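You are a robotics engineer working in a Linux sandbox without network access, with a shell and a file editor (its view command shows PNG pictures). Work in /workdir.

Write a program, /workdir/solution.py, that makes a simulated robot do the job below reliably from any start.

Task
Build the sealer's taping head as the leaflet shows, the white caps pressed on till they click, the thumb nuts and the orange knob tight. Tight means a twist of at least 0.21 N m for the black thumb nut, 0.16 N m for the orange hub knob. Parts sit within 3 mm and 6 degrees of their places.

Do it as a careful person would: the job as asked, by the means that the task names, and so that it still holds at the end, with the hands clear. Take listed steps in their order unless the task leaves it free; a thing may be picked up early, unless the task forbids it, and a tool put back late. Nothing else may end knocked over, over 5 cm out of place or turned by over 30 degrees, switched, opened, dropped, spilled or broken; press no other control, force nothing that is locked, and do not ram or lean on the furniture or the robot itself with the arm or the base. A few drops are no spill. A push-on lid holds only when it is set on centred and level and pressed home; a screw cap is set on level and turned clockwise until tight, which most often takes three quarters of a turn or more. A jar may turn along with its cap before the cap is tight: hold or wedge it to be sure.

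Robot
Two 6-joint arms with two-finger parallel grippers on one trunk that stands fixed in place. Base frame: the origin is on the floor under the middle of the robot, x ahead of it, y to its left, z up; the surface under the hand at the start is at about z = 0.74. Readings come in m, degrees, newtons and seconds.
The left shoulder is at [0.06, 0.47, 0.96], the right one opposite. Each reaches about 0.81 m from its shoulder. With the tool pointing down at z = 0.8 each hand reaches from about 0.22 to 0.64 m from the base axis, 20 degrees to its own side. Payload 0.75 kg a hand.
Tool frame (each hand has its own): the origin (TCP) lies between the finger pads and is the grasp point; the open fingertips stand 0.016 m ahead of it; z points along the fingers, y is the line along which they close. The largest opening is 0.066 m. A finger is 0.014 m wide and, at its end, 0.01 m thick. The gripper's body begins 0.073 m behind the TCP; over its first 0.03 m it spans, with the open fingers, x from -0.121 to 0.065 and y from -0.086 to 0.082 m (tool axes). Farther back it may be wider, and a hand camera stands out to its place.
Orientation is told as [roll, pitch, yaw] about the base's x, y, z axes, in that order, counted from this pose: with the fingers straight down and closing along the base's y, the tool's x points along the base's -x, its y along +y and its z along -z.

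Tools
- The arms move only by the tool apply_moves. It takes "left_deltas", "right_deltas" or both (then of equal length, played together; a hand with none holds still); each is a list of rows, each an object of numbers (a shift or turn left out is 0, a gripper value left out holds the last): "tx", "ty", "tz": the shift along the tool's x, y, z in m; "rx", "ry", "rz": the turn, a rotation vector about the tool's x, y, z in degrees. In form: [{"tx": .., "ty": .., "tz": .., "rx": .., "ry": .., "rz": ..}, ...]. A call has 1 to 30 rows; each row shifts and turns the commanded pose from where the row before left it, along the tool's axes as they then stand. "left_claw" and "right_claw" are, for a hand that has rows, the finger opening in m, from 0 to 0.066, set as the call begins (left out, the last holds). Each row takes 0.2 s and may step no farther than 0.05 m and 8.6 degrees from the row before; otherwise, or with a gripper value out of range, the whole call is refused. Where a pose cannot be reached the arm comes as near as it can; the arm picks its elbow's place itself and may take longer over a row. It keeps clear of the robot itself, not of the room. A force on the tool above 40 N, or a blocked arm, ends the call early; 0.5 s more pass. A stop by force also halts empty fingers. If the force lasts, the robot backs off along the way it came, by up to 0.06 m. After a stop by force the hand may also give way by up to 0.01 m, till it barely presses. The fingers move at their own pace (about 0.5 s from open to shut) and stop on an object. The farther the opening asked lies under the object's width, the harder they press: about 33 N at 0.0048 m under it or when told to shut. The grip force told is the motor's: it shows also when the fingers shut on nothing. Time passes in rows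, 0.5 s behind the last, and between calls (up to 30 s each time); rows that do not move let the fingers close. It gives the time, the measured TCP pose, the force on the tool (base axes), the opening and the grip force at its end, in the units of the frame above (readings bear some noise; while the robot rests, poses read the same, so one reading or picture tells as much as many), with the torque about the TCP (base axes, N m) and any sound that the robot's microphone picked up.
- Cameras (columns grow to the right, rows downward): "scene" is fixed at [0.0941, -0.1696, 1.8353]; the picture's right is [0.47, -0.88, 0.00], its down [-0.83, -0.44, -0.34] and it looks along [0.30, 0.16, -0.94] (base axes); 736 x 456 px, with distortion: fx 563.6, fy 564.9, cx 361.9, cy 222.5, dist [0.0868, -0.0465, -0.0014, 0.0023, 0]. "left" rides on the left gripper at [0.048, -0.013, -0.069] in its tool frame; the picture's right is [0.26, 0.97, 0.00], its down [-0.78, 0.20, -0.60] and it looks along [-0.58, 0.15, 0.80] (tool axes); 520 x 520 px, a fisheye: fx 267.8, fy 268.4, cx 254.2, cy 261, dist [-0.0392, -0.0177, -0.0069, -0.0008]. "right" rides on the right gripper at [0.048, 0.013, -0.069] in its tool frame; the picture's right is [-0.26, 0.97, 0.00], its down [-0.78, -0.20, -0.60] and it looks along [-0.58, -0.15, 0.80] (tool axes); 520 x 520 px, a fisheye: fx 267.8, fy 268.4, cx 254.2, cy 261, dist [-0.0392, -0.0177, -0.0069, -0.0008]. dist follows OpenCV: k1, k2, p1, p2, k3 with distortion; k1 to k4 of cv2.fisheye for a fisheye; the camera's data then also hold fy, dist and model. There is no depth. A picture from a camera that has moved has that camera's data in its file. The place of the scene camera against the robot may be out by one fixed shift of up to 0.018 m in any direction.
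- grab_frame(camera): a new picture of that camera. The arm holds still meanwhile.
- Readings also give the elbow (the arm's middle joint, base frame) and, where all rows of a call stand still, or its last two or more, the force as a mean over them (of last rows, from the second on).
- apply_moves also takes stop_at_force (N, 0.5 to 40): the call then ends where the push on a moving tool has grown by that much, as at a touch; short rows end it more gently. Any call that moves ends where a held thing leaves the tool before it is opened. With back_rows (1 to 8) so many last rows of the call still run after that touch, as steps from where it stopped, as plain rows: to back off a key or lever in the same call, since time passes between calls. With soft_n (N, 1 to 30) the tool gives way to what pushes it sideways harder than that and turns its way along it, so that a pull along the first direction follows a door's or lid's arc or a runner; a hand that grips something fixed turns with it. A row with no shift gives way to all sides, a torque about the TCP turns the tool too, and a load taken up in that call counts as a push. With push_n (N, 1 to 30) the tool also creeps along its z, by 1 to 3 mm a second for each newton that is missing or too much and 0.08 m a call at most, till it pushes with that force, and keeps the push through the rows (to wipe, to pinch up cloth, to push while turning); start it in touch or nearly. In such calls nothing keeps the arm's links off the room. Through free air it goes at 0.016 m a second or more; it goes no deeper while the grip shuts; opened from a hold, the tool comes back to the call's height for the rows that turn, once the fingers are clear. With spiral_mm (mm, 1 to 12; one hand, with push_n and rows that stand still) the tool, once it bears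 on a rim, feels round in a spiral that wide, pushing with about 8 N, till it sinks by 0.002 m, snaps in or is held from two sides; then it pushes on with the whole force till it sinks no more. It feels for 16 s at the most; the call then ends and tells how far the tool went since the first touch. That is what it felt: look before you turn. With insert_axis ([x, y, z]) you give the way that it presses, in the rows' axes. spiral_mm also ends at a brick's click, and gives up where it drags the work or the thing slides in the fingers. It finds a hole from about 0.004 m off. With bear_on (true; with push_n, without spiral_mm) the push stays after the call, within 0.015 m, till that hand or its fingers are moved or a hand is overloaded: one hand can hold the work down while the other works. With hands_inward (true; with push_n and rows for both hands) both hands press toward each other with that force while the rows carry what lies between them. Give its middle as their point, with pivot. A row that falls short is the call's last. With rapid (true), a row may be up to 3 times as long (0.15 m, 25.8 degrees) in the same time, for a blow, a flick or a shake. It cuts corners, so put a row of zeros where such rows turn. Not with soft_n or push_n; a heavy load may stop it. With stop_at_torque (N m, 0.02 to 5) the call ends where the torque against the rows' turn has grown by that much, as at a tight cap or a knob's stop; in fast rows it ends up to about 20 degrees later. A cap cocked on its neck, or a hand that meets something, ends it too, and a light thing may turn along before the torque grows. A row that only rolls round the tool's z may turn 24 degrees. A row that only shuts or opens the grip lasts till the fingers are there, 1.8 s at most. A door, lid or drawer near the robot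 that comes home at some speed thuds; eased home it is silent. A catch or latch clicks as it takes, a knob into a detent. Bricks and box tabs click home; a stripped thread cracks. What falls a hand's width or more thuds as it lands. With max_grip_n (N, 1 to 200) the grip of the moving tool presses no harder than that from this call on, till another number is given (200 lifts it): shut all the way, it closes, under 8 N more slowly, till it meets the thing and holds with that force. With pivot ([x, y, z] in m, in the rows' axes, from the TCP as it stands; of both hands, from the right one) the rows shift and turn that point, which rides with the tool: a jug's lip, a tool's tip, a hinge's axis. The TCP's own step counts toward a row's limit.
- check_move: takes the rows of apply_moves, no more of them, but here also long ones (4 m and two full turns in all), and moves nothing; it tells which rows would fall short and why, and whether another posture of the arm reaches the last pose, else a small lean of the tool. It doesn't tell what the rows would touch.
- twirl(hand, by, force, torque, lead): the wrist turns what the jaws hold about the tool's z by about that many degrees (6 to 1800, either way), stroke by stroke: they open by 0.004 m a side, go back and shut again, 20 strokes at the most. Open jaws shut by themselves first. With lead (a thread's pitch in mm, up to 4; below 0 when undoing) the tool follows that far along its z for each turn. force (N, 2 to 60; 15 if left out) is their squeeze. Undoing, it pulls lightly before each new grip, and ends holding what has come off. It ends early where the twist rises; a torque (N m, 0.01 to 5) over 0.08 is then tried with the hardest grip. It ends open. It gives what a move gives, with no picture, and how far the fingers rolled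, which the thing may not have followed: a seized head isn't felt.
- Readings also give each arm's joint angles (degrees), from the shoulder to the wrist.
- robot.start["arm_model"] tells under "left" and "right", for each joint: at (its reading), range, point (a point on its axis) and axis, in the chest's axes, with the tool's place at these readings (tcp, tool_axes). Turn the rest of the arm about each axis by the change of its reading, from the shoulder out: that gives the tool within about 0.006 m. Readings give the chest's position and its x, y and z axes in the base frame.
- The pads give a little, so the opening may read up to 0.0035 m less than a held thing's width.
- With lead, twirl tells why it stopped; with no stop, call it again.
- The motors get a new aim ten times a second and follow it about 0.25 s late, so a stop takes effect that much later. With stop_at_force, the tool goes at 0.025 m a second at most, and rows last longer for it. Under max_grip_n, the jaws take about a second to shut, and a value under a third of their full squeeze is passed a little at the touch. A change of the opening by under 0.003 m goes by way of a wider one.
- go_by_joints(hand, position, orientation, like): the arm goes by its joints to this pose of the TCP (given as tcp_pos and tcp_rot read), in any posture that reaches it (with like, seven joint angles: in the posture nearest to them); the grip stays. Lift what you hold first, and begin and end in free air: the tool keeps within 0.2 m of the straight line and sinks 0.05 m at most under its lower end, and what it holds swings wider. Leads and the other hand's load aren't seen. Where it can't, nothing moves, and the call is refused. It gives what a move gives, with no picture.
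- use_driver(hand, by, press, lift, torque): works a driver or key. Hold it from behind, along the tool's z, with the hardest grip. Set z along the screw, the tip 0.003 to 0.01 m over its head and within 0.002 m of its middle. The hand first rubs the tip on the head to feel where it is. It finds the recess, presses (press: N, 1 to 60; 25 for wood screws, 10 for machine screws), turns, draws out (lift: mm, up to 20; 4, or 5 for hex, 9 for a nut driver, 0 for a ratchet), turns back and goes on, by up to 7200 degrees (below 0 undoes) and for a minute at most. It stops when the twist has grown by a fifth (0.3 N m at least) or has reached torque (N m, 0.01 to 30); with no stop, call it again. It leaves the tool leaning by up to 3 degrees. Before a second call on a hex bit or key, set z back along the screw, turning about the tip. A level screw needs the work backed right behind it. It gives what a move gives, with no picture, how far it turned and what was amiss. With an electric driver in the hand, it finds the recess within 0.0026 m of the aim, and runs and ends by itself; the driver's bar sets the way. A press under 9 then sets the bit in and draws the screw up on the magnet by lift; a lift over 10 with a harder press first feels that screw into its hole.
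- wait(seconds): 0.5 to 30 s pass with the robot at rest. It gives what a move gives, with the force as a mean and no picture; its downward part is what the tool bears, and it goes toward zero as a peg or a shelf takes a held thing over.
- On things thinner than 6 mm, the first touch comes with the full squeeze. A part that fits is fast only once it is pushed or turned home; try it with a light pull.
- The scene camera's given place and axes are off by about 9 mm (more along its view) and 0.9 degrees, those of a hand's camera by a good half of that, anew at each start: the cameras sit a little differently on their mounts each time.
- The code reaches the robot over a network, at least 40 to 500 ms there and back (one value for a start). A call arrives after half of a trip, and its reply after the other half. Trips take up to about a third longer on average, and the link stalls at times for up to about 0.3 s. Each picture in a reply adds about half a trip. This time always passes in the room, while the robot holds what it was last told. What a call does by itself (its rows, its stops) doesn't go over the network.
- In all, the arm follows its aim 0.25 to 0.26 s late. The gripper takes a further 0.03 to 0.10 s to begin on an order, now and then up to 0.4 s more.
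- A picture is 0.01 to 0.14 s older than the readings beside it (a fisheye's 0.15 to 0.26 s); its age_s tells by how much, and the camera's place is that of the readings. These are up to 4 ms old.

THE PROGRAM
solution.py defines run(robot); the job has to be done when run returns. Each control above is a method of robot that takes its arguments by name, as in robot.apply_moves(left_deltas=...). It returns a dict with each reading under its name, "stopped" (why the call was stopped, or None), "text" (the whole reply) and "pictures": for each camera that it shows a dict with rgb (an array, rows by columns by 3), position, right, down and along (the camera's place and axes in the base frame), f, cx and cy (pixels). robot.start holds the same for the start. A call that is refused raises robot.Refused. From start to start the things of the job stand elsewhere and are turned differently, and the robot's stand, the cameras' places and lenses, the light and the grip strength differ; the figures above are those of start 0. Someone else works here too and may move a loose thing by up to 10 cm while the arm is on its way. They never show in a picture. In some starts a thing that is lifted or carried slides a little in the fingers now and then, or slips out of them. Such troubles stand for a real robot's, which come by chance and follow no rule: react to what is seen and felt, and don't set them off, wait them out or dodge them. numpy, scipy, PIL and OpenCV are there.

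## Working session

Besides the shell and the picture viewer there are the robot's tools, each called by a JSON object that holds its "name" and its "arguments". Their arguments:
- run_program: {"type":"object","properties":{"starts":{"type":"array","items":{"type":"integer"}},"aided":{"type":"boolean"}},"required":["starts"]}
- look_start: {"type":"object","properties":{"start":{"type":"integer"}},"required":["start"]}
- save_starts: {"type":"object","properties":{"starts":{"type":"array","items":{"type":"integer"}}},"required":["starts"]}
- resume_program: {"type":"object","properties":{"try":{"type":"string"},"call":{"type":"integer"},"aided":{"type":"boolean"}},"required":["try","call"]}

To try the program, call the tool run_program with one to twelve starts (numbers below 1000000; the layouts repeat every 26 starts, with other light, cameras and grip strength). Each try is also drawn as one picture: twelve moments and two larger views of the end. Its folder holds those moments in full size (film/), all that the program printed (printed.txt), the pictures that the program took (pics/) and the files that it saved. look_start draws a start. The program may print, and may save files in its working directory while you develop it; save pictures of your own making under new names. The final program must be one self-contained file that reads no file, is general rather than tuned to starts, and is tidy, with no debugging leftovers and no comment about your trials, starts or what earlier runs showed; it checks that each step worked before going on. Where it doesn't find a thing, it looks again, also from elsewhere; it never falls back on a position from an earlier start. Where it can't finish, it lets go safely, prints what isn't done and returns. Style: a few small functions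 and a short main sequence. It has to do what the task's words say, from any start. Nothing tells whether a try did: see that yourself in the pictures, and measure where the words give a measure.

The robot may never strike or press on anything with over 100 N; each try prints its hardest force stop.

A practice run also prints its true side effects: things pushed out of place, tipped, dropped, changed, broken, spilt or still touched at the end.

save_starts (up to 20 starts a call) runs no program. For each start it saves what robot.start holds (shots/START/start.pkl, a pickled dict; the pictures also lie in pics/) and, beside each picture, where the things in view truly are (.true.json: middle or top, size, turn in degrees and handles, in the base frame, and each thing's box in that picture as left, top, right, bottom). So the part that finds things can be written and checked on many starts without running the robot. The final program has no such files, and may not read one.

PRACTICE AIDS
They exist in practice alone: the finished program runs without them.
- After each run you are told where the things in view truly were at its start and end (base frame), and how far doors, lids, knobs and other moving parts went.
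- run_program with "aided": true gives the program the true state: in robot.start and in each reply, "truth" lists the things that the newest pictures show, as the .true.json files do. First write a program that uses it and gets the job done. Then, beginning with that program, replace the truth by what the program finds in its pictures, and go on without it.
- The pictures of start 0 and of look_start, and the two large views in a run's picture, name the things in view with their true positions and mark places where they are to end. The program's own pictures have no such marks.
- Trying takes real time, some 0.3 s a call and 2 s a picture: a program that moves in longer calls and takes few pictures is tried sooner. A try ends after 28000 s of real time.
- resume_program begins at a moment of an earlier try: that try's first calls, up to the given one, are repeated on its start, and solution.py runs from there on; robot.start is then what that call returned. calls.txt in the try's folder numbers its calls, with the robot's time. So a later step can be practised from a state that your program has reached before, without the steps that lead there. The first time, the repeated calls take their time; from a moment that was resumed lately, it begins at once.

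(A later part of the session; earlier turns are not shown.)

```bash
cd /workdir; cat > tmp/geo.py <<'E'
import numpy as np, cv2, json, pickle
def ray(c,uv):
    uv=np.asarray(uv,float).reshape(-1,1,2)
    K=np.array([[c['f'],0,c['cx']],[0,c.get('fy',c['f']),c['cy']],[0,0,1]])
    if c['model']=='fisheye':
        x=(uv[:,0,0]-c['cx'])/c['f']; y=(uv[:,0,1]-c['cy'])/c['fy']
        td=np.hypot(x,y); th=td.copy(); k=c['dist']
        for _ in range(20):
            t2=th*th
            th=td/(1+t2*(k[0]+t2*(k[1]+t2*(k[2]+t2*k[3]))))
        s=np.sin(th)/np.maximum(td,1e-9)
        d=np.stack([x*s,y*s,np.cos(th)],1)
    else:
        p=cv2.undistortPoints(uv,K,np.array(c['dist'],float))[:,0]
        d=np.c_[p,np.ones(len(p))]
    R=np.array([c['right'],c['down'],c['along']])
    d=d@R
    return d/np.linalg.norm(d,axis=1,keepdims=True)
def onplane(c,uv,z):
    d=ray(c,uv); o=np.array(c['position'])
    return o+d*((z-o[2])/d[:,2:3])
def proj(c,P):
    P=np.asarray(P,float); R=np.array([c['right'],c['down'],c['along']])
    q=(P-np.array(c['position']))@R.T
    k=c['dist']
    if c['model']=='fisheye':
        r=np.hypot(q[...,0],q[...,1]); th=np.arctan2(r,q[...,2]); t2=th*th
        s=th*(1+t2*(k[0]+t2*(k[1]+t2*(k[2]+t2*k[3]))))/np.maximum(r,1e-9)
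        x=q[...,0]*s;y=q[...,1]*s
    else:
        x=q[...,0]/q[...,2];y=q[...,1]/q[...,2];r2=x*x+y*y
        g=1+r2*(k[0]+r2*(k[1]+r2*k[4]))
        x,y=x*g+2*k[2]*x*y+k[3]*(r2+2*x*x),y*g+k[2]*(r2+2*y*y)+2*k[3]*x*y
    return np.stack([c['f']*x+c['cx'],c['fy']*y+c['cy']],-1)
def start(s): return pickle.load(open(f'/workdir/shots/{s}/start.pkl','rb'))
def truth(s):
    th={}
    for c in ['scene','left','right']:
        for t in json.load(open(f'/workdir/shots/{s}/pics/000_{c}.true.json'))['things']:
            th[(t['name'],tuple(t['centre']))]=t
    return [th[k] for k in sorted(th)]
E
cd tmp; python3 -c "
from geo import *
c=start(0)['pictures']['scene']
print(onplane(c,[(336,97),(510,170)],0.74))
for z in (0.9,0.95,1.0): print(onplane(c,[(578,39)],z))
print(onplane(c,[(275,165),(255,205),(405,283),(420,250)],0.75))
import collections
allp=collections.defaultdict(list)
for s in range(26):
    T=truth(s)
    print(s,len(T),[t['name'] for t in T if t['tilt']!=0], sorted(set(round(t['foot_top_z'][0],3) for t in T)))
    for t in T: allp[t['name']].append(t['centre']+[t['yaw']]+t['size'])
for k,v in allp.items():
    v=np.array(v);print(k,len(v),v.min(0),v.max(0))
"

```

```text
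[[ 0.67955576  0.20476166  0.74      ]
 [ 0.69437543 -0.20782787  0.74      ]]
[[ 0.92477365 -0.20768862  0.9       ]]
[[ 0.88036685 -0.20565245  0.95      ]]
[[ 0.83596004 -0.20361628  1.        ]]
[[ 0.46874244  0.23632126  0.75      ]
 [ 0.3712358   0.2262514   0.75      ]
 [ 0.36827883 -0.12088414  0.75      ]
 [ 0.44304271 -0.11751801  0.75      ]]
0 16 [] [0.74, 0.75, 0.756]
1 16 [] [0.74, 0.75, 0.756]
2 16 [] [0.74, 0.75, 0.756]
3 16 ['yellow cover plate'] [0.74, 0.75, 0.756]
4 16 [] [0.74, 0.75, 0.756]
5 16 ['axle cap'] [0.74, 0.75, 0.756]
6 16 ['black rubber roller'] [0.734, 0.74, 0.75, 0.756]
7 16 ['yellow cover plate'] [0.74, 0.75, 0.756]
8 16 ['spacer tube'] [0.737, 0.74, 0.75, 0.756]
9 16 [] [0.74, 0.75, 0.756]
10 16 [] [0.74, 0.75, 0.756]
11 16 [] [0.74, 0.75, 0.756]
12 16 ['yellow cover plate'] [0.74, 0.75, 0.756]
13 16 ['white guide roller', 'yellow cover plate'] [0.735, 0.74, 0.75, 0.756]
14 16 ['spacer tube', 'yellow cover plate'] [0.737, 0.74, 0.756]
15 16 [] [0.74, 0.75, 0.756]
16 16 ['spacer tube', 'yellow cover plate'] [0.74, 0.747, 0.75, 0.756]
17 16 ['white guide roller', 'white guide roller', 'yellow cover plate'] [0.735, 0.74, 0.75, 0.752, 0.756]
18 16 ['white guide roller'] [0.735, 0.74, 0.75, 0.756]
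19 16 ['knurled brass roller', 'spacer tube', 'spacer tube'] [0.734, 0.737, 0.74, 0.75, 0.756]
20 16 ['axle cap', 'white guide roller'] [0.735, 0.736, 0.74, 0.756]
21 16 ['white guide roller'] [0.735, 0.74, 0.75, 0.756]
22 16 ['black rubber roller', 'knurled brass roller', 'yellow cover plate'] [0.735, 0.738, 0.74, 0.75, 0.756]
23 16 [] [0.74, 0.75, 0.756]
24 16 ['red rubber roller', 'yellow cover plate'] [0.74, 0.75, 0.756]
25 16 [] [0.74, 0.75, 0.752, 0.756]
axle cap 52 [ 2.52e-01 -5.91e-01  7.47e-01 -1.78e+02  1.80e-02  1.80e-02  1.40e-02] [7.10e-01 5.40e-02 7.57e-01 1.79e+02 1.80e-02 1.80e-02 1.40e-02]
black rubber roller 26 [ 3.04e-01 -6.24e-01  7.65e-01 -1.61e+02  4.80e-02  4.80e-02  5.00e-02] [ 6.97e-01 -1.51e-01  7.75e-01  1.77e+02  4.80e-02  4.80e-02  5.00e-02]
black swing arm 26 [ 2.84e-01 -1.04e-01  7.73e-01 -1.72e+02  1.35e-01  2.20e-02  6.60e-02] [4.96e-01 3.37e-01 7.73e-01 1.75e+02 1.35e-01 2.20e-02 6.60e-02]
blue swing arm 26 [ 2.66e-01  3.20e-02  7.73e-01 -1.73e+02  1.05e-01  2.20e-02  6.60e-02] [6.67e-01 3.75e-01 7.73e-01 1.76e+02 1.05e-01 2.20e-02 6.60e-02]
knurled brass roller 26 [ 2.80e-01 -6.18e-01  7.54e-01 -1.77e+02  2.80e-02  2.80e-02  5.40e-02] [8.04e-01 5.80e-02 7.77e-01 1.64e+02 2.80e-02 2.80e-02 5.40e-02]
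link bar 26 [ 3.82e-01  1.15e-01  7.60e-01 -2.50e+01  2.24e-01  1.80e-02  9.00e-03] [6.51e-01 4.18e-01 7.60e-01 2.10e+01 2.24e-01 1.80e-02 9.00e-03]
red rubber roller 26 [ 2.71e-01 -6.93e-01  7.65e-01 -1.78e+02  4.80e-02  4.80e-02  5.00e-02] [7.71e-01 1.58e-01 7.75e-01 1.76e+02 4.80e-02 4.80e-02 5.00e-02]
small tape roll 26 [ 5.35e-01 -6.00e-02  7.64e-01 -1.77e+02  1.16e-01  1.16e-01  4.80e-02] [6.56e-01 2.92e-01 7.64e-01 1.60e+02 1.16e-01 1.16e-01 4.80e-02]
spacer tube 78 [ 2.83e-01 -5.91e-01  7.47e-01 -1.80e+02  1.60e-02  1.60e-02  6.00e-02] [7.87e-01 2.80e-02 7.82e-01 1.74e+02 1.60e-02 1.60e-02 6.00e-02]
tape hub 26 [ 4.81e-01 -3.20e-01  7.73e-01 -1.73e+02  9.00e-02  9.00e-02  6.60e-02] [ 6.52e-01 -3.80e-02  7.73e-01  1.67e+02  9.00e-02  9.00e-02  6.60e-02]
white guide roller 52 [ 2.58e-01 -7.13e-01  7.51e-01 -1.78e+02  2.40e-02  2.40e-02  5.40e-02] [ 7.75e-01 -5.80e-02  7.77e-01  1.79e+02  2.40e-02  2.40e-02  5.40e-02]
yellow cover plate 26 [ 3.51e-01  2.10e-01  7.69e-01 -1.77e+02  3.00e-01  1.10e-01  3.40e-02] [6.50e-01 5.84e-01 7.73e-01 1.74e+02 3.00e-01 1.10e-01 3.40e-02]
```

```bash
cd /workdir/tmp; python3 -c "
from geo import *
for s in range(26):
    for t in truth(s):
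        if t['tilt']!=0 or t['foot_top_z'][0] not in (0.74,0.75,0.756): print(s,{k:v for k,v in t.items() if k!='box'})
"
cd ..; python3 -c "
import cv2,numpy as np
ims=[cv2.imread(f'shots/{i}/pics/000_scene.png') for i in range(12,26)]+[np.zeros((456,736,3),np.uint8)]*4
for k in range(3):
    rows=[np.hstack([cv2.resize(ims[k*6+r*2+c],(736,456)) for c in range(2)]) for r in range(3 if k<2 else 1)]
    cv2.imwrite(f'tmp/m{k}.png',np.vstack(rows))
"
```

```text
3 {'name': 'yellow cover plate', 'centre': [0.608, 0.337, 0.772], 'size': [0.3, 0.11, 0.034], 'yaw': 174.0, 'tilt': 6, 'foot_top_z': [0.74, 0.805]}
5 {'name': 'axle cap', 'centre': [0.367, -0.247, 0.747], 'size': [0.018, 0.018, 0.014], 'yaw': 131.0, 'tilt': 180, 'foot_top_z': [0.74, 0.754]}
6 {'name': 'black rubber roller', 'centre': [0.44, -0.218, 0.77], 'size': [0.048, 0.048, 0.05], 'yaw': 47.0, 'tilt': 73, 'foot_top_z': [0.734, 0.805]}
7 {'name': 'yellow cover plate', 'centre': [0.43, 0.584, 0.769], 'size': [0.3, 0.11, 0.034], 'yaw': 40.0, 'tilt': 5, 'foot_top_z': [0.74, 0.798]}
8 {'name': 'spacer tube', 'centre': [0.676, -0.315, 0.747], 'size': [0.016, 0.016, 0.06], 'yaw': -97.0, 'tilt': 90, 'foot_top_z': [0.737, 0.758]}
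12 {'name': 'yellow cover plate', 'centre': [0.59, 0.437, 0.77], 'size': [0.3, 0.11, 0.034], 'yaw': 134.0, 'tilt': 6, 'foot_top_z': [0.74, 0.8]}
13 {'name': 'white guide roller', 'centre': [0.578, -0.511, 0.751], 'size': [0.024, 0.024, 0.054], 'yaw': 179.0, 'tilt': 90, 'foot_top_z': [0.735, 0.767]}
13 {'name': 'yellow cover plate', 'centre': [0.528, 0.437, 0.77], 'size': [0.3, 0.11, 0.034], 'yaw': -5.0, 'tilt': 12, 'foot_top_z': [0.74, 0.8]}
14 {'name': 'spacer tube', 'centre': [0.626, -0.377, 0.747], 'size': [0.016, 0.016, 0.06], 'yaw': -92.0, 'tilt': 90, 'foot_top_z': [0.737, 0.758]}
14 {'name': 'yellow cover plate', 'centre': [0.601, 0.474, 0.772], 'size': [0.3, 0.11, 0.034], 'yaw': -157.0, 'tilt': 8, 'foot_top_z': [0.74, 0.805]}
16 {'name': 'spacer tube', 'centre': [0.387, -0.206, 0.758], 'size': [0.016, 0.016, 0.06], 'yaw': 1.0, 'tilt': 92, 'foot_top_z': [0.747, 0.77]}
16 {'name': 'yellow cover plate', 'centre': [0.405, 0.497, 0.769], 'size': [0.3, 0.11, 0.034], 'yaw': 8.0, 'tilt': 7, 'foot_top_z': [0.74, 0.798]}
17 {'name': 'spacer tube', 'centre': [0.387, -0.21, 0.782], 'size': [0.016, 0.016, 0.06], 'yaw': 30.0, 'tilt': 0, 'foot_top_z': [0.752, 0.812]}
17 {'name': 'white guide roller', 'centre': [0.502, -0.247, 0.751], 'size': [0.024, 0.024, 0.054], 'yaw': -174.0, 'tilt': 90, 'foot_top_z': [0.735, 0.767]}
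17 {'name': 'white guide roller', 'centre': [0.528, -0.212, 0.751], 'size': [0.024, 0.024, 0.054], 'yaw': -108.0, 'tilt': 90, 'foot_top_z': [0.735, 0.767]}
17 {'name': 'yellow cover plate', 'centre': [0.624, 0.425, 0.772], 'size': [0.3, 0.11, 0.034], 'yaw': -43.0, 'tilt': 8, 'foot_top_z': [0.74, 0.804]}
18 {'name': 'white guide roller', 'centre': [0.539, -0.242, 0.751], 'size': [0.024, 0.024, 0.054], 'yaw': 3.0, 'tilt': 90, 'foot_top_z': [0.735, 0.767]}
19 {'name': 'knurled brass roller', 'centre': [0.684, -0.317, 0.754], 'size': [0.028, 0.028, 0.054], 'yaw': -93.0, 'tilt': 90, 'foot_top_z': [0.734, 0.773]}
19 {'name': 'spacer tube', 'centre': [0.331, -0.508, 0.747], 'size': [0.016, 0.016, 0.06], 'yaw': 16.0, 'tilt': 90, 'foot_top_z': [0.737, 0.758]}
19 {'name': 'spacer tube', 'centre': [0.469, -0.508, 0.747], 'size': [0.016, 0.016, 0.06], 'yaw': -2.0, 'tilt': 90, 'foot_top_z': [0.737, 0.758]}
20 {'name': 'axle cap', 'centre': [0.448, -0.214, 0.749], 'size': [0.018, 0.018, 0.014], 'yaw': -159.0, 'tilt': 88, 'foot_top_z': [0.736, 0.761]}
20 {'name': 'white guide roller', 'centre': [0.297, -0.189, 0.751], 'size': [0.024, 0.024, 0.054], 'yaw': 113.0, 'tilt': 90, 'foot_top_z': [0.735, 0.767]}
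21 {'name': 'white guide roller', 'centre': [0.555, -0.509, 0.751], 'size': [0.024, 0.024, 0.054], 'yaw': 176.0, 'tilt': 90, 'foot_top_z': [0.735, 0.767]}
22 {'name': 'black rubber roller', 'centre': [0.443, -0.151, 0.77], 'size': [0.048, 0.048, 0.05], 'yaw': -60.0, 'tilt': 14, 'foot_top_z': [0.738, 0.802]}
22 {'name': 'knurled brass roller', 'centre': [0.639, -0.418, 0.754], 'size': [0.028, 0.028, 0.054], 'yaw': -177.0, 'tilt': 90, 'foot_top_z': [0.735, 0.774]}
22 {'name': 'yellow cover plate', 'centre': [0.351, 0.539, 0.77], 'size': [0.3, 0.11, 0.034], 'yaw': 86.0, 'tilt': 11, 'foot_top_z': [0.74, 0.799]}
24 {'name': 'red rubber roller', 'centre': [0.663, -0.453, 0.771], 'size': [0.048, 0.048, 0.05], 'yaw': -90.0, 'tilt': 17, 'foot_top_z': [0.74, 0.802]}
24 {'name': 'yellow cover plate', 'centre': [0.441, 0.424, 0.771], 'size': [0.3, 0.11, 0.034], 'yaw': -152.0, 'tilt': 7, 'foot_top_z': [0.74, 0.803]}
25 {'name': 'spacer tube', 'centre': [0.458, -0.265, 0.782], 'size': [0.016, 0.016, 0.06], 'yaw': 174.0, 'tilt': 0, 'foot_top_z': [0.752, 0.812]}
```

View /workdir/tmp/m0.png

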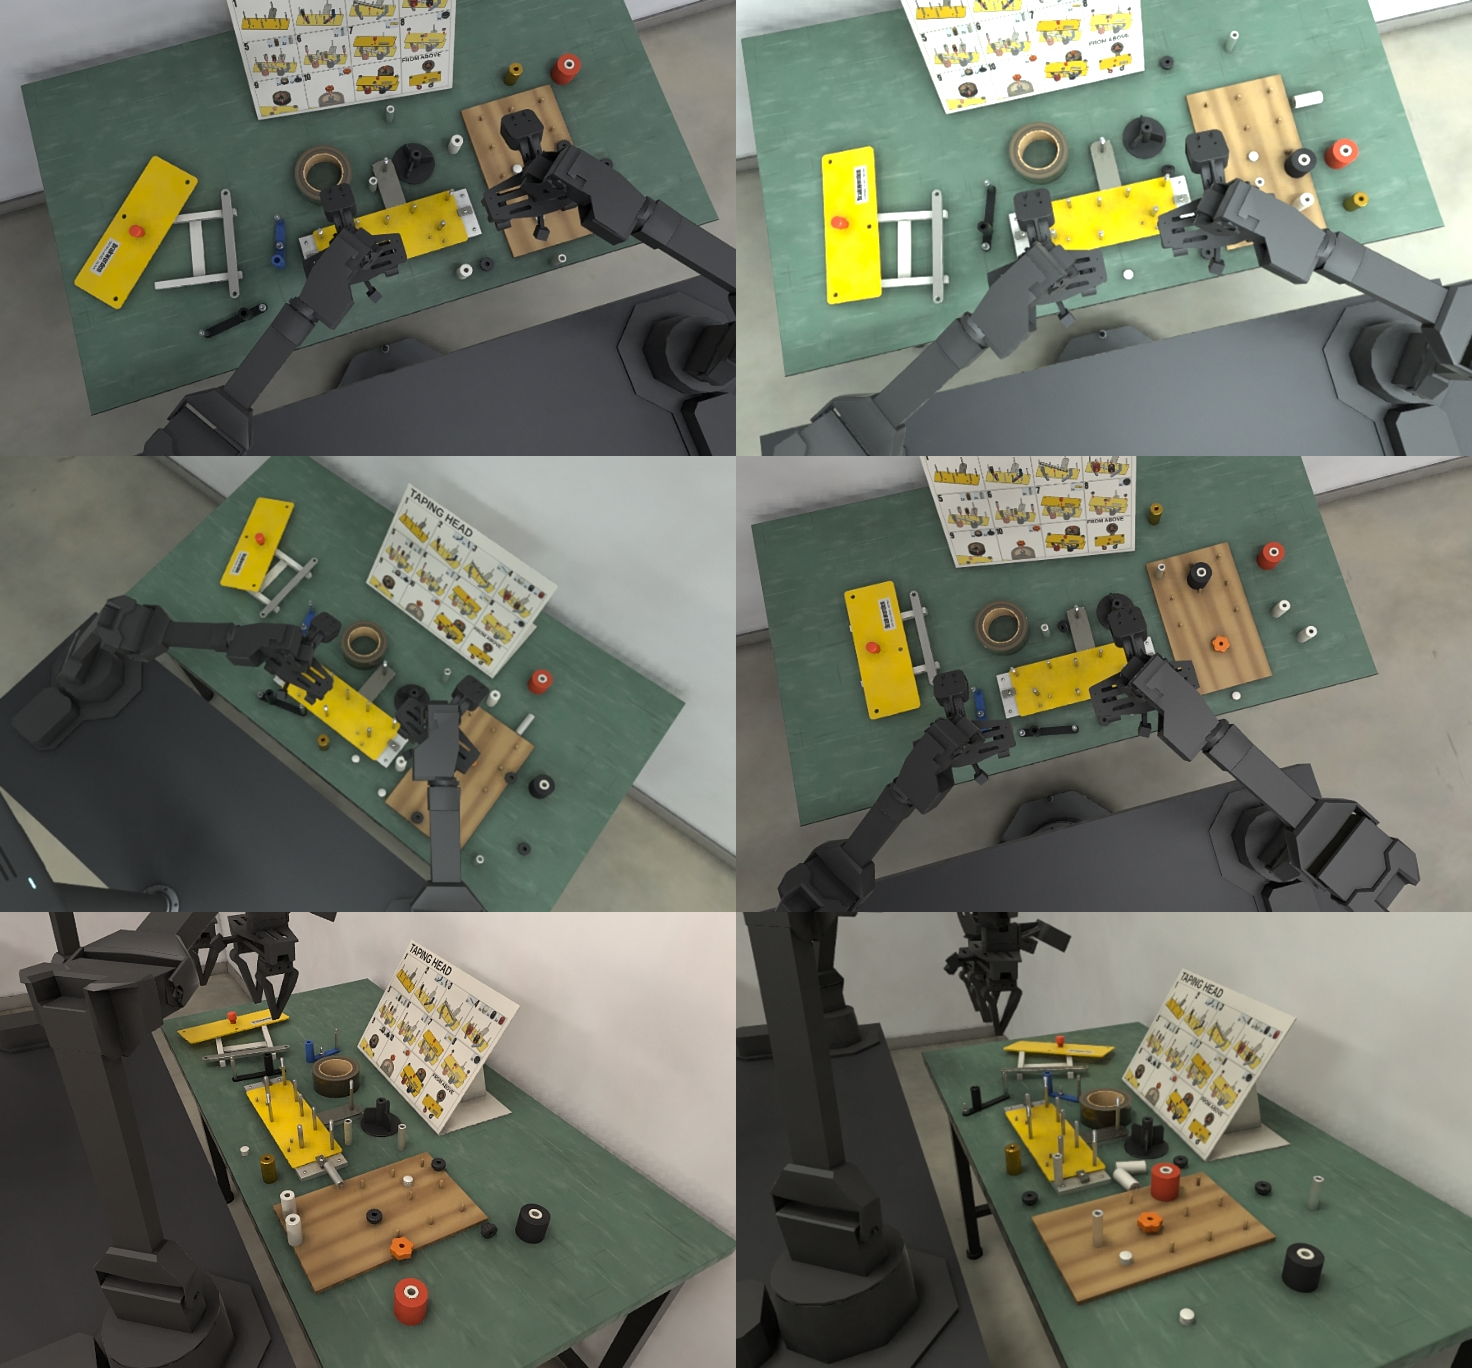

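View /workdir/tmp/m1.png

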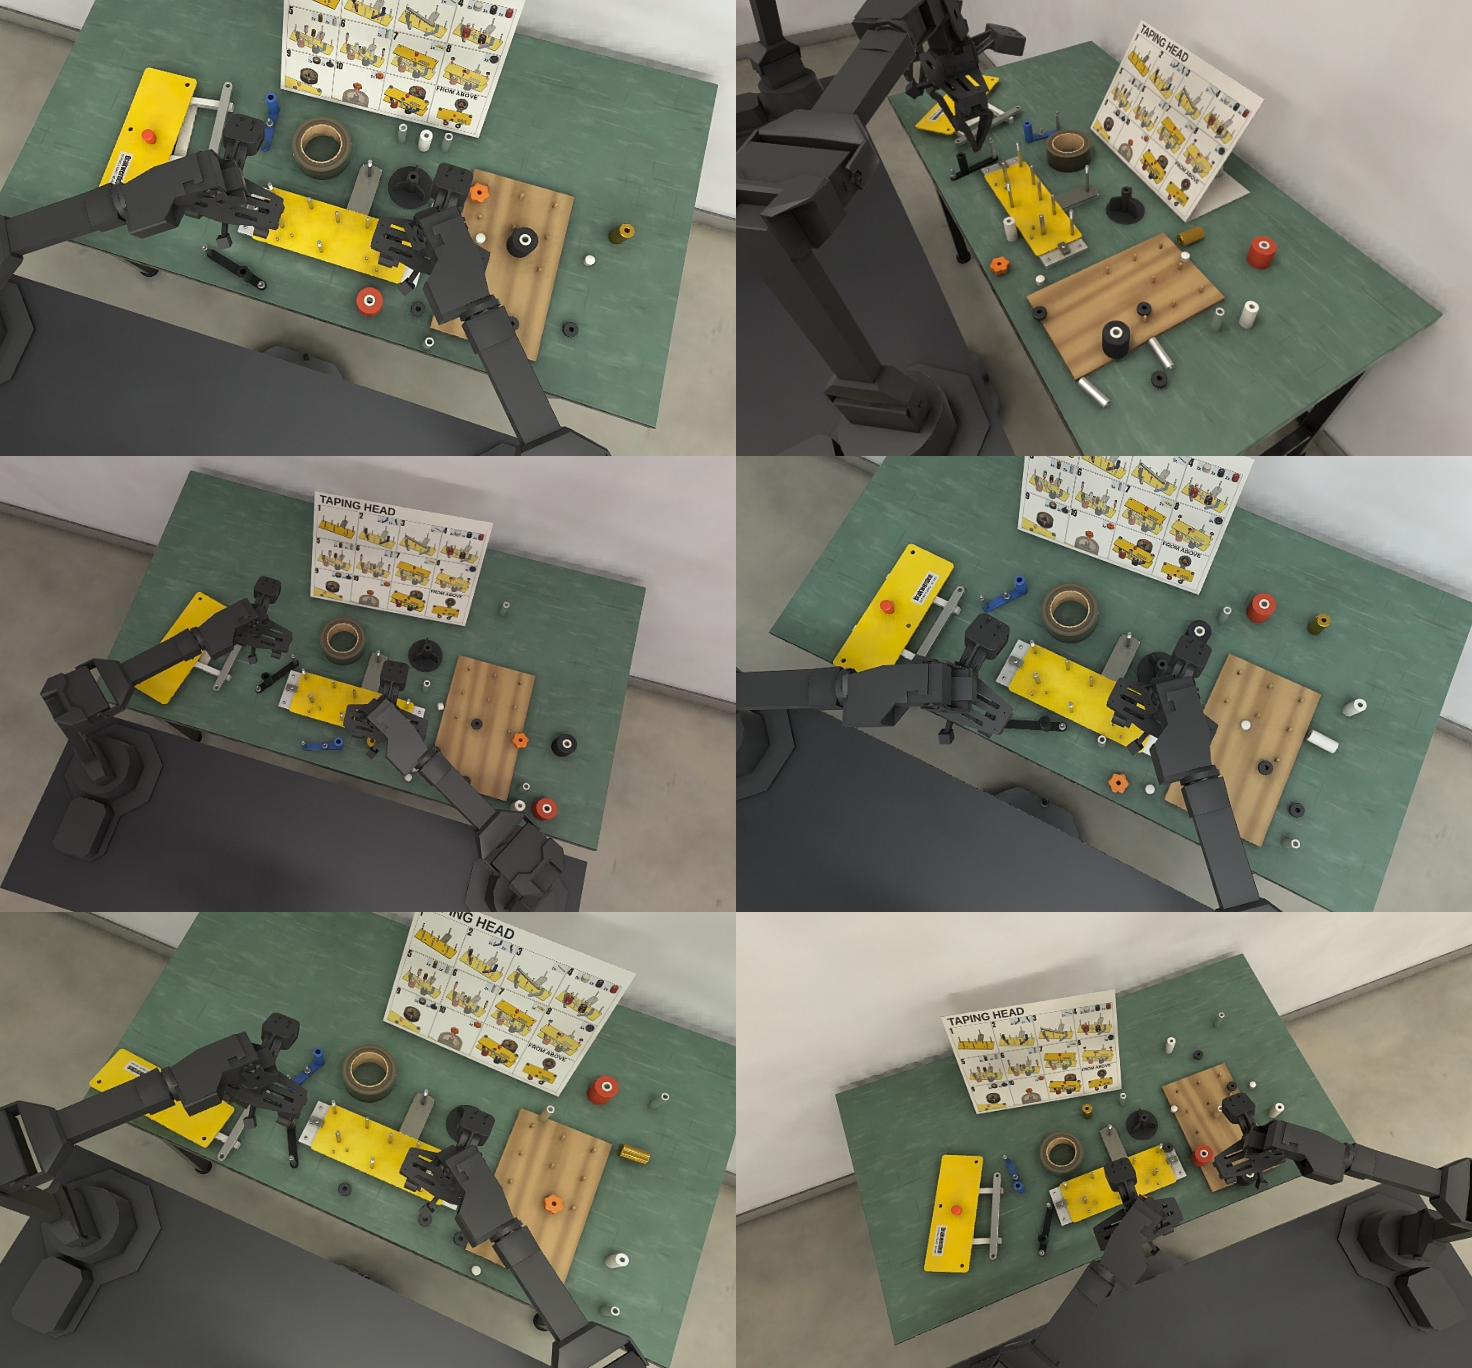

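```bash
cd /workdir; cat > solution.py <<'E'
import numpy as np, cv2, pickle, json
from scipy.spatial.transform import Rotation as Rot
R0=np.diag([-1.,1,-1])
def rmat(rpy): return Rot.from_euler('xyz',rpy,degrees=True).as_matrix()@R0
def run(robot):
    st=dict(robot.start); cmd={}
    for h in ('left','right'):
        cmd[h]=(np.array(st[h+'_tcp_pos']),rmat(st[h+'_tcp_rot']))
    def move(h,p,R,**kw):
        p0,Ra=cmd[h]; p=np.array(p,float)
        rv=Rot.from_matrix(Ra.T@R).as_rotvec()
        n=int(max(1,np.ceil(np.linalg.norm(p-p0)/0.04),np.ceil(np.degrees(np.linalg.norm(rv))/8)))
        rows=[]
        for i in range(n):
            Ri=Ra@Rot.from_rotvec(rv*i/n).as_matrix()
            t=Ri.T@(p-p0)/n; r=np.degrees(rv)/n
            rows.append(dict(zip(('tx','ty','tz','rx','ry','rz'),map(float,[*t,*r]))))
        r=robot.apply_moves(**{h+'_deltas':rows},**kw)
        cmd[h]=(p,R)
        print(h,'err mm',np.round((np.array(r[h+'_tcp_pos'])-p)*1000,1),'deg',np.round(np.degrees(Rot.from_matrix(rmat(r[h+'_tcp_rot'])@R.T).as_rotvec()),2),r['stopped'],list(r['pictures']),r['time'])
        return r
    r=move('left',(0.35,0.35,1.05),R0)
    print(r['text']); print(r.keys())
    n=np.array([-0.81,0,0.58]); up=np.array([0.58,0,0.81])
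    for h,ys in (('right',(-0.15,-0.05)),('left',(0.15,0.05))):
        for y in ys:
            for u in (0.05,0.135,0.22):
                R=rmat([0,-15,0])
                c=np.array([0.687,y,0.74])+up*u+n*0.135
                p=c-R@np.array([0.048,0.013 if h=='right' else -0.013,-0.069])
                move(h,p,R)
                r=robot.grab_frame(camera=h)
        move(h,(0.35,-0.35 if h=='right' else 0.35,1.05),R0)
    print(r['text']); print(r.keys())
    r=robot.grab_frame(camera='scene')
E
```

```text
(no output)
```

{"name": "run_program", "arguments": {"starts": [0], "aided": true}}

```text
start 0: the program ran to its end; ended at 23 s after 28 calls; force stops 3, the hardest at 42 N; side effects: th roll is still touched; picture: runs/004_start0/film.png
truly, at the start (base frame, m): black swing arm middle [0.431, 0.262, 0.773], turned -6.0 degrees; red rubber roller middle [0.364, -0.282, 0.775], turned -178.0 degrees; blue swing arm middle [0.608, 0.241, 0.773], turned -1.0 degrees; black rubber roller middle [0.463, -0.461, 0.765], turned 17.0 degrees; link bar middle [0.476, 0.342, 0.76], turned -4.0 degrees; white guide roller middle [0.419, -0.364, 0.777], turned 73.0 degrees; knurled brass roller middle [0.734, -0.269, 0.767], turned -71.0 degrees; white guide roller middle [0.463, -0.315, 0.777], turned 57.0 degrees; spacer tube middle [0.364, -0.15, 0.77], turned 67.0 degrees; spacer tube middle [0.346, -0.101, 0.77], turned -9.0 degrees; spacer tube middle [0.495, -0.258, 0.78], turned -76.0 degrees; yellow cover plate middle [0.521, 0.487, 0.773], turned 11.0 degrees; tape hub middle [0.603, -0.056, 0.773], turned -168.0 degrees; small tape roll middle [0.56, 0.132, 0.764], turned 76.0 degrees; axle cap middle [0.604, 0.026, 0.747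], turned -153.0 degrees; axle cap middle [0.657, -0.151, 0.747], turned 122.0 degrees
truly, at the end (base frame, m): black swing arm middle [0.431, 0.262, 0.773], turned -6.0 degrees; blue swing arm middle [0.608, 0.241, 0.773], turned -1.0 degrees; black rubber roller middle [0.463, -0.461, 0.765], turned 17.0 degrees; link bar middle [0.476, 0.342, 0.76], turned -4.0 degrees; white guide roller middle [0.419, -0.364, 0.777], turned 73.0 degrees; knurled brass roller middle [0.734, -0.269, 0.767], turned -71.0 degrees; white guide roller middle [0.463, -0.315, 0.777], turned 57.0 degrees; spacer tube middle [0.364, -0.15, 0.77], turned 67.0 degrees; spacer tube middle [0.346, -0.101, 0.77], turned -9.0 degrees; spacer tube middle [0.495, -0.258, 0.78], turned -76.0 degrees; yellow cover plate middle [0.521, 0.487, 0.773], turned 11.0 degrees; tape hub middle [0.548, -0.058, 0.773], turned 148.0 degrees; small tape roll middle [0.545, 0.116, 0.764], turned 66.0 degrees; axle cap middle [0.604, 0.026, 0.747], turned -153.0 degrees; axle cap middle [0.657, -0.151, 0.747], turned 122.0 degrees; black thumb nut middle [0.567, -0.189, 0.758], turned -16.0 degrees
nt angles: [22.5, -7.1, 0.0, 100.6, 0.2, 87.7, 22.6]
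left_elbow: [0.0809, 0.4622, 1.2661]
right_tcp_pos: [0.3297, -0.1289, 0.9965]
right_tcp_rot: [-0.6, 0.5, 0.1]
right_force: [-3.2, -3.1, -2.0]
right_torque: [0.18, -0.15, -0.03]
right_finger_gap: 0.0661
right_finger_force: 0.1
right_joint angles: [51.7, 16.0, 0.0, 80.9, 0.0, 84.0, 51.5]
right_elbow: [0.1447, -0.3611, 1.2317]
left joints allow a turn about the tool's z of: [190.0, -150.0]
chest position: [-0.0001, -0.0001, 0.9599]
chest axes: [[1.0, 0.0, 0.0], [0.0, 1.0, 0.0], [0.0, 0.0, 1.0]]
dict_keys(['stopped', 'text', 'time', 'left_tcp_pos', 'left_tcp_rot', 'left_force', 'left_torque', 'left_finger_gap', 'left_finger_force', 'left_joint angles', 'left_elbow', 'right_tcp_pos', 'right_tcp_rot', 'right_force', 'right_torque', 'right_finger_gap', 'right_finger_force', 'right_joint angles', 'right_elbow', "left joints allow a turn about the tool's z of", 'chest position', 'chest axes', 'truth', 'pictures'])
right err mm [-51.1  11.1  50.8] deg [1.45 0.5  0.18] None [] 4.0
right err mm [-97.9  11.5  -1.4] deg [ 2.12 -0.51  0.18] None [] 5.0
right err mm [-146.6   10.8  -70.6] deg [ 2.12 -0.41  0.08] None [] 6.1
right err mm [-109.8  -10.   -46.3] deg [ 2.69 -3.27 -2.17] None [] 8.0
right err mm [-160.    -8.8 -114.5] deg [ 2.24 -2.27 -2.93] None [] 9.1
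right err mm [-209.8   -8.1 -182.8] deg [ 1.79 -1.45 -2.49] None [] 10.2
right err mm [ 159.5  260.  -288.1] deg [  2.35 -13.96  -2.46] stopped in row 4 (right hand): the force on the tool passed its limit at 40 N (the readings are from after the stop); the commanded pose is now the measured one [] 11.8
left err mm [-34.7  22.7  33.5] deg [-0.69  1.4   0.63] None [] 14.7
left err mm [-80.2  20.8 -10.7] deg [-1.54 -0.31  0.48] None [] 15.8
left err mm [-128.3   20.3  -75.9] deg [-1.73 -0.71  0.42] None [] 16.8
left err mm [-67.9  61.3 -32.4] deg [-4.58 -4.62  6.19] stopped in row 5 (left hand): the force on the tool passed its limit at 42 N (the readings are from after the stop); the commanded pose is now the measured one [] 18.8
left err mm [-88.4  66.9 -20.8] deg [-5.2  -5.62  5.13] None [] 20.4
left err mm [-134.    66.4  -70.2] deg [-6.04 -6.79  5.16] None [] 21.5
left err mm [ 253.7 -196.9 -274.1] deg [ -0.67 -14.98   6.85] stopped in row 2 (left hand): the force on the tool passed its limit at 40 N (the readings are from after the stop); the commanded pose is now the measured one [] 22.9
taken
dict_keys(['stopped', 'text', 'taken', 'truth', 'pictures'])
```

```bash
cd /workdir; ls runs/004_start0 runs/004_start0/*/; head -c 1500 runs/004_start0/calls.txt; head -30 runs/004_start0/printed.txt
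```

```text
runs/004_start0:
calls.txt
film
film.png
pics
printed.txt
solution.py

runs/004_start0/film/:
00_0s.png
01_5s.png
02_5s.png
03_10s.png
04_10s.png
05_16s.png
06_16s.png
07_22s.png
08_22s.png
09_23s.png
10_23s.png
11_23s.png

runs/004_start0/pics/:
000_left.json
000_left.png
000_right.json
000_right.png
000_scene.json
000_scene.png
003_right.json
003_right.png
006_right.json
006_right.png
008_right.json
008_right.png
010_right.json
010_right.png
012_right.json
012_right.png
015_right.json
015_right.png
018_left.json
018_left.png
021_left.json
021_left.png
023_left.json
023_left.png
025_left.json
025_left.png
027_left.json
027_left.png
030_left.json
030_left.png
032_scene.json
032_scene.png
1 1.4 s apply_moves
2 4.0 s apply_moves
3 4.1 s grab_frame
4 5.0 s apply_moves
5 5.2 s grab_frame
6 6.1 s apply_moves
7 6.3 s grab_frame
8 8.0 s apply_moves
9 8.2 s grab_frame
10 9.1 s apply_moves
11 9.3 s grab_frame
12 10.2 s apply_moves
13 10.4 s grab_frame
14 11.8 s apply_moves
15 14.7 s apply_moves
16 14.8 s grab_frame
17 15.8 s apply_moves
18 15.9 s grab_frame
19 16.8 s apply_moves
20 17.0 s grab_frame
21 18.8 s apply_moves
22 19.0 s grab_frame
23 20.4 s apply_moves
24 20.6 s grab_frame
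25 21.5 s apply_moves
26 21.6 s grab_frame
27 22.9 s apply_moves
28 23.1 s grab_frame
left err mm [ 2.9 -2.  -3. ] deg [0.3 1.1 0.1] None [] 1.4
time: 1.4
left_tcp_pos: [0.3529, 0.348, 1.047]
left_tcp_rot: [0.3, 1.1, 0.1]
left_force: [10.2, -5.5, 3.0]
left_torque: [0.14, 0.16, 0.02]
left_finger_gap: 0.066
left_finger_force: 0.0
left_joint angles: [22.5, -7.1, 0.0, 100.6, 0.2, 87.7, 22.6]
left_elbow: [0.0809, 0.4622, 1.2661]
right_tcp_pos: [0.3297, -0.1289, 0.9965]
right_tcp_rot: [-0.6, 0.5, 0.1]
right_force: [-3.2, -3.1, -2.0]
right_torque: [0.18, -0.15, -0.03]
right_finger_gap: 0.0661
right_finger_force: 0.1
right_joint angles: [51.7, 16.0, 0.0, 80.9, 0.0, 84.0, 51.5]
right_elbow: [0.1447, -0.3611, 1.2317]
left joints allow a turn about the tool's z of: [190.0, -150.0]
chest position: [-0.0001, -0.0001, 0.9599]
chest axes: [[1.0, 0.0, 0.0], [0.0, 1.0, 0.0], [0.0, 0.0, 1.0]]
dict_keys(['stopped', 'text', 'time', 'left_tcp_pos', 'left_tcp_rot', 'left_force', 'left_torque', 'left_finger_gap', 'left_finger_force', 'left_joint angles', 'left_elbow', 'right_tcp_pos', 'right_tcp_rot', 'right_force', 'right_torque', 'right_finger_gap', 'right_finger_force', 'right_joint angles', 'right_elbow', "left joints allow a turn about the tool's z of", 'chest position', 'chest axes', 'truth', 'pictures'])
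right err mm [-51.1  11.1  50.8] deg [1.45 0.5  0.18] None [] 4.0
right err mm [-97.9  11.5  -1.4] deg [ 2.12 -0.51  0.18] None [] 5.0
right err mm [-146.6   10.8  -70.6] deg [ 2.12 -0.41  0.08] None [] 6.1
right err mm [-109.8  -10.   -46.3] deg [ 2.69 -3.27 -2.17] None [] 8.0
right err mm [-160.    -8.8 -114.5] deg [ 2.24 -2.27 -2.93] None [] 9.1
right err mm [-209.8   -8.1 -182.8] deg [ 1.79 -1.45 -2.49] None [] 10.2
right err mm [ 159.5  260.  -288.1] deg [  2.35 -13.96  -2.46] stopped in row 4 (right hand): the force on the tool passed its limit at 40 N (the readings are from after the stop); the commanded pose is now the measured one [] 11.8
left err mm [-34.7  22.7  33.5] deg [-0.69  1.4   0.63] None [] 14.7
```

View /workdir/runs/004_start0/film.png

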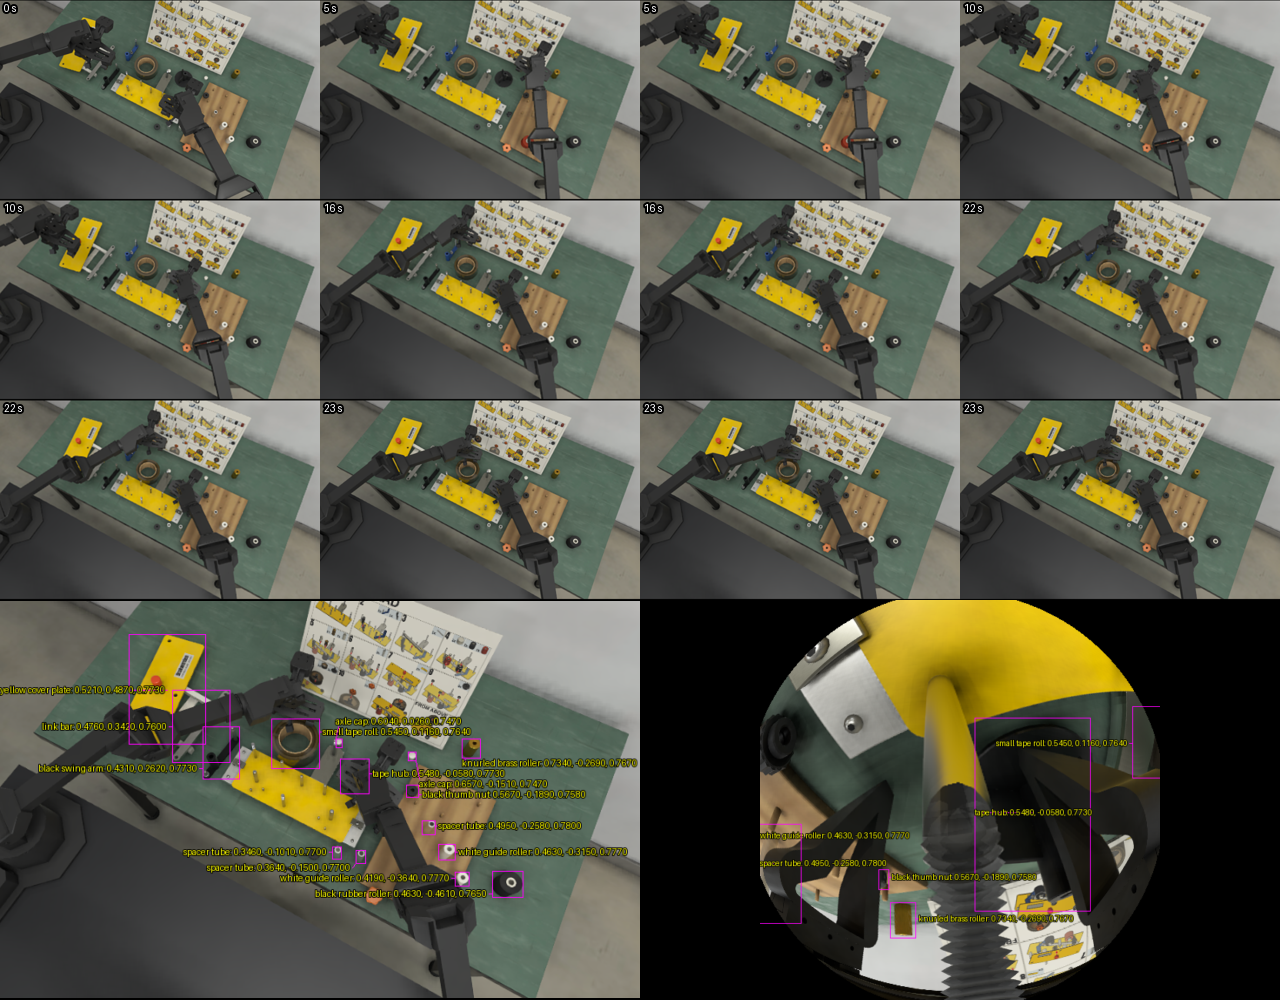

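```bash
cd /workdir; python3 -c "
import cv2,numpy as np,glob
fs=['003_right','008_right','012_right','018_left','023_left','027_left']
ims=[cv2.imread(f'runs/004_start0/pics/{f}.png')[::-1,::-1] for f in fs]
cv2.imwrite('tmp/m0.png',np.vstack([np.hstack(ims[:3]),np.hstack(ims[3:])]))
"
```

```text
(no output)
```

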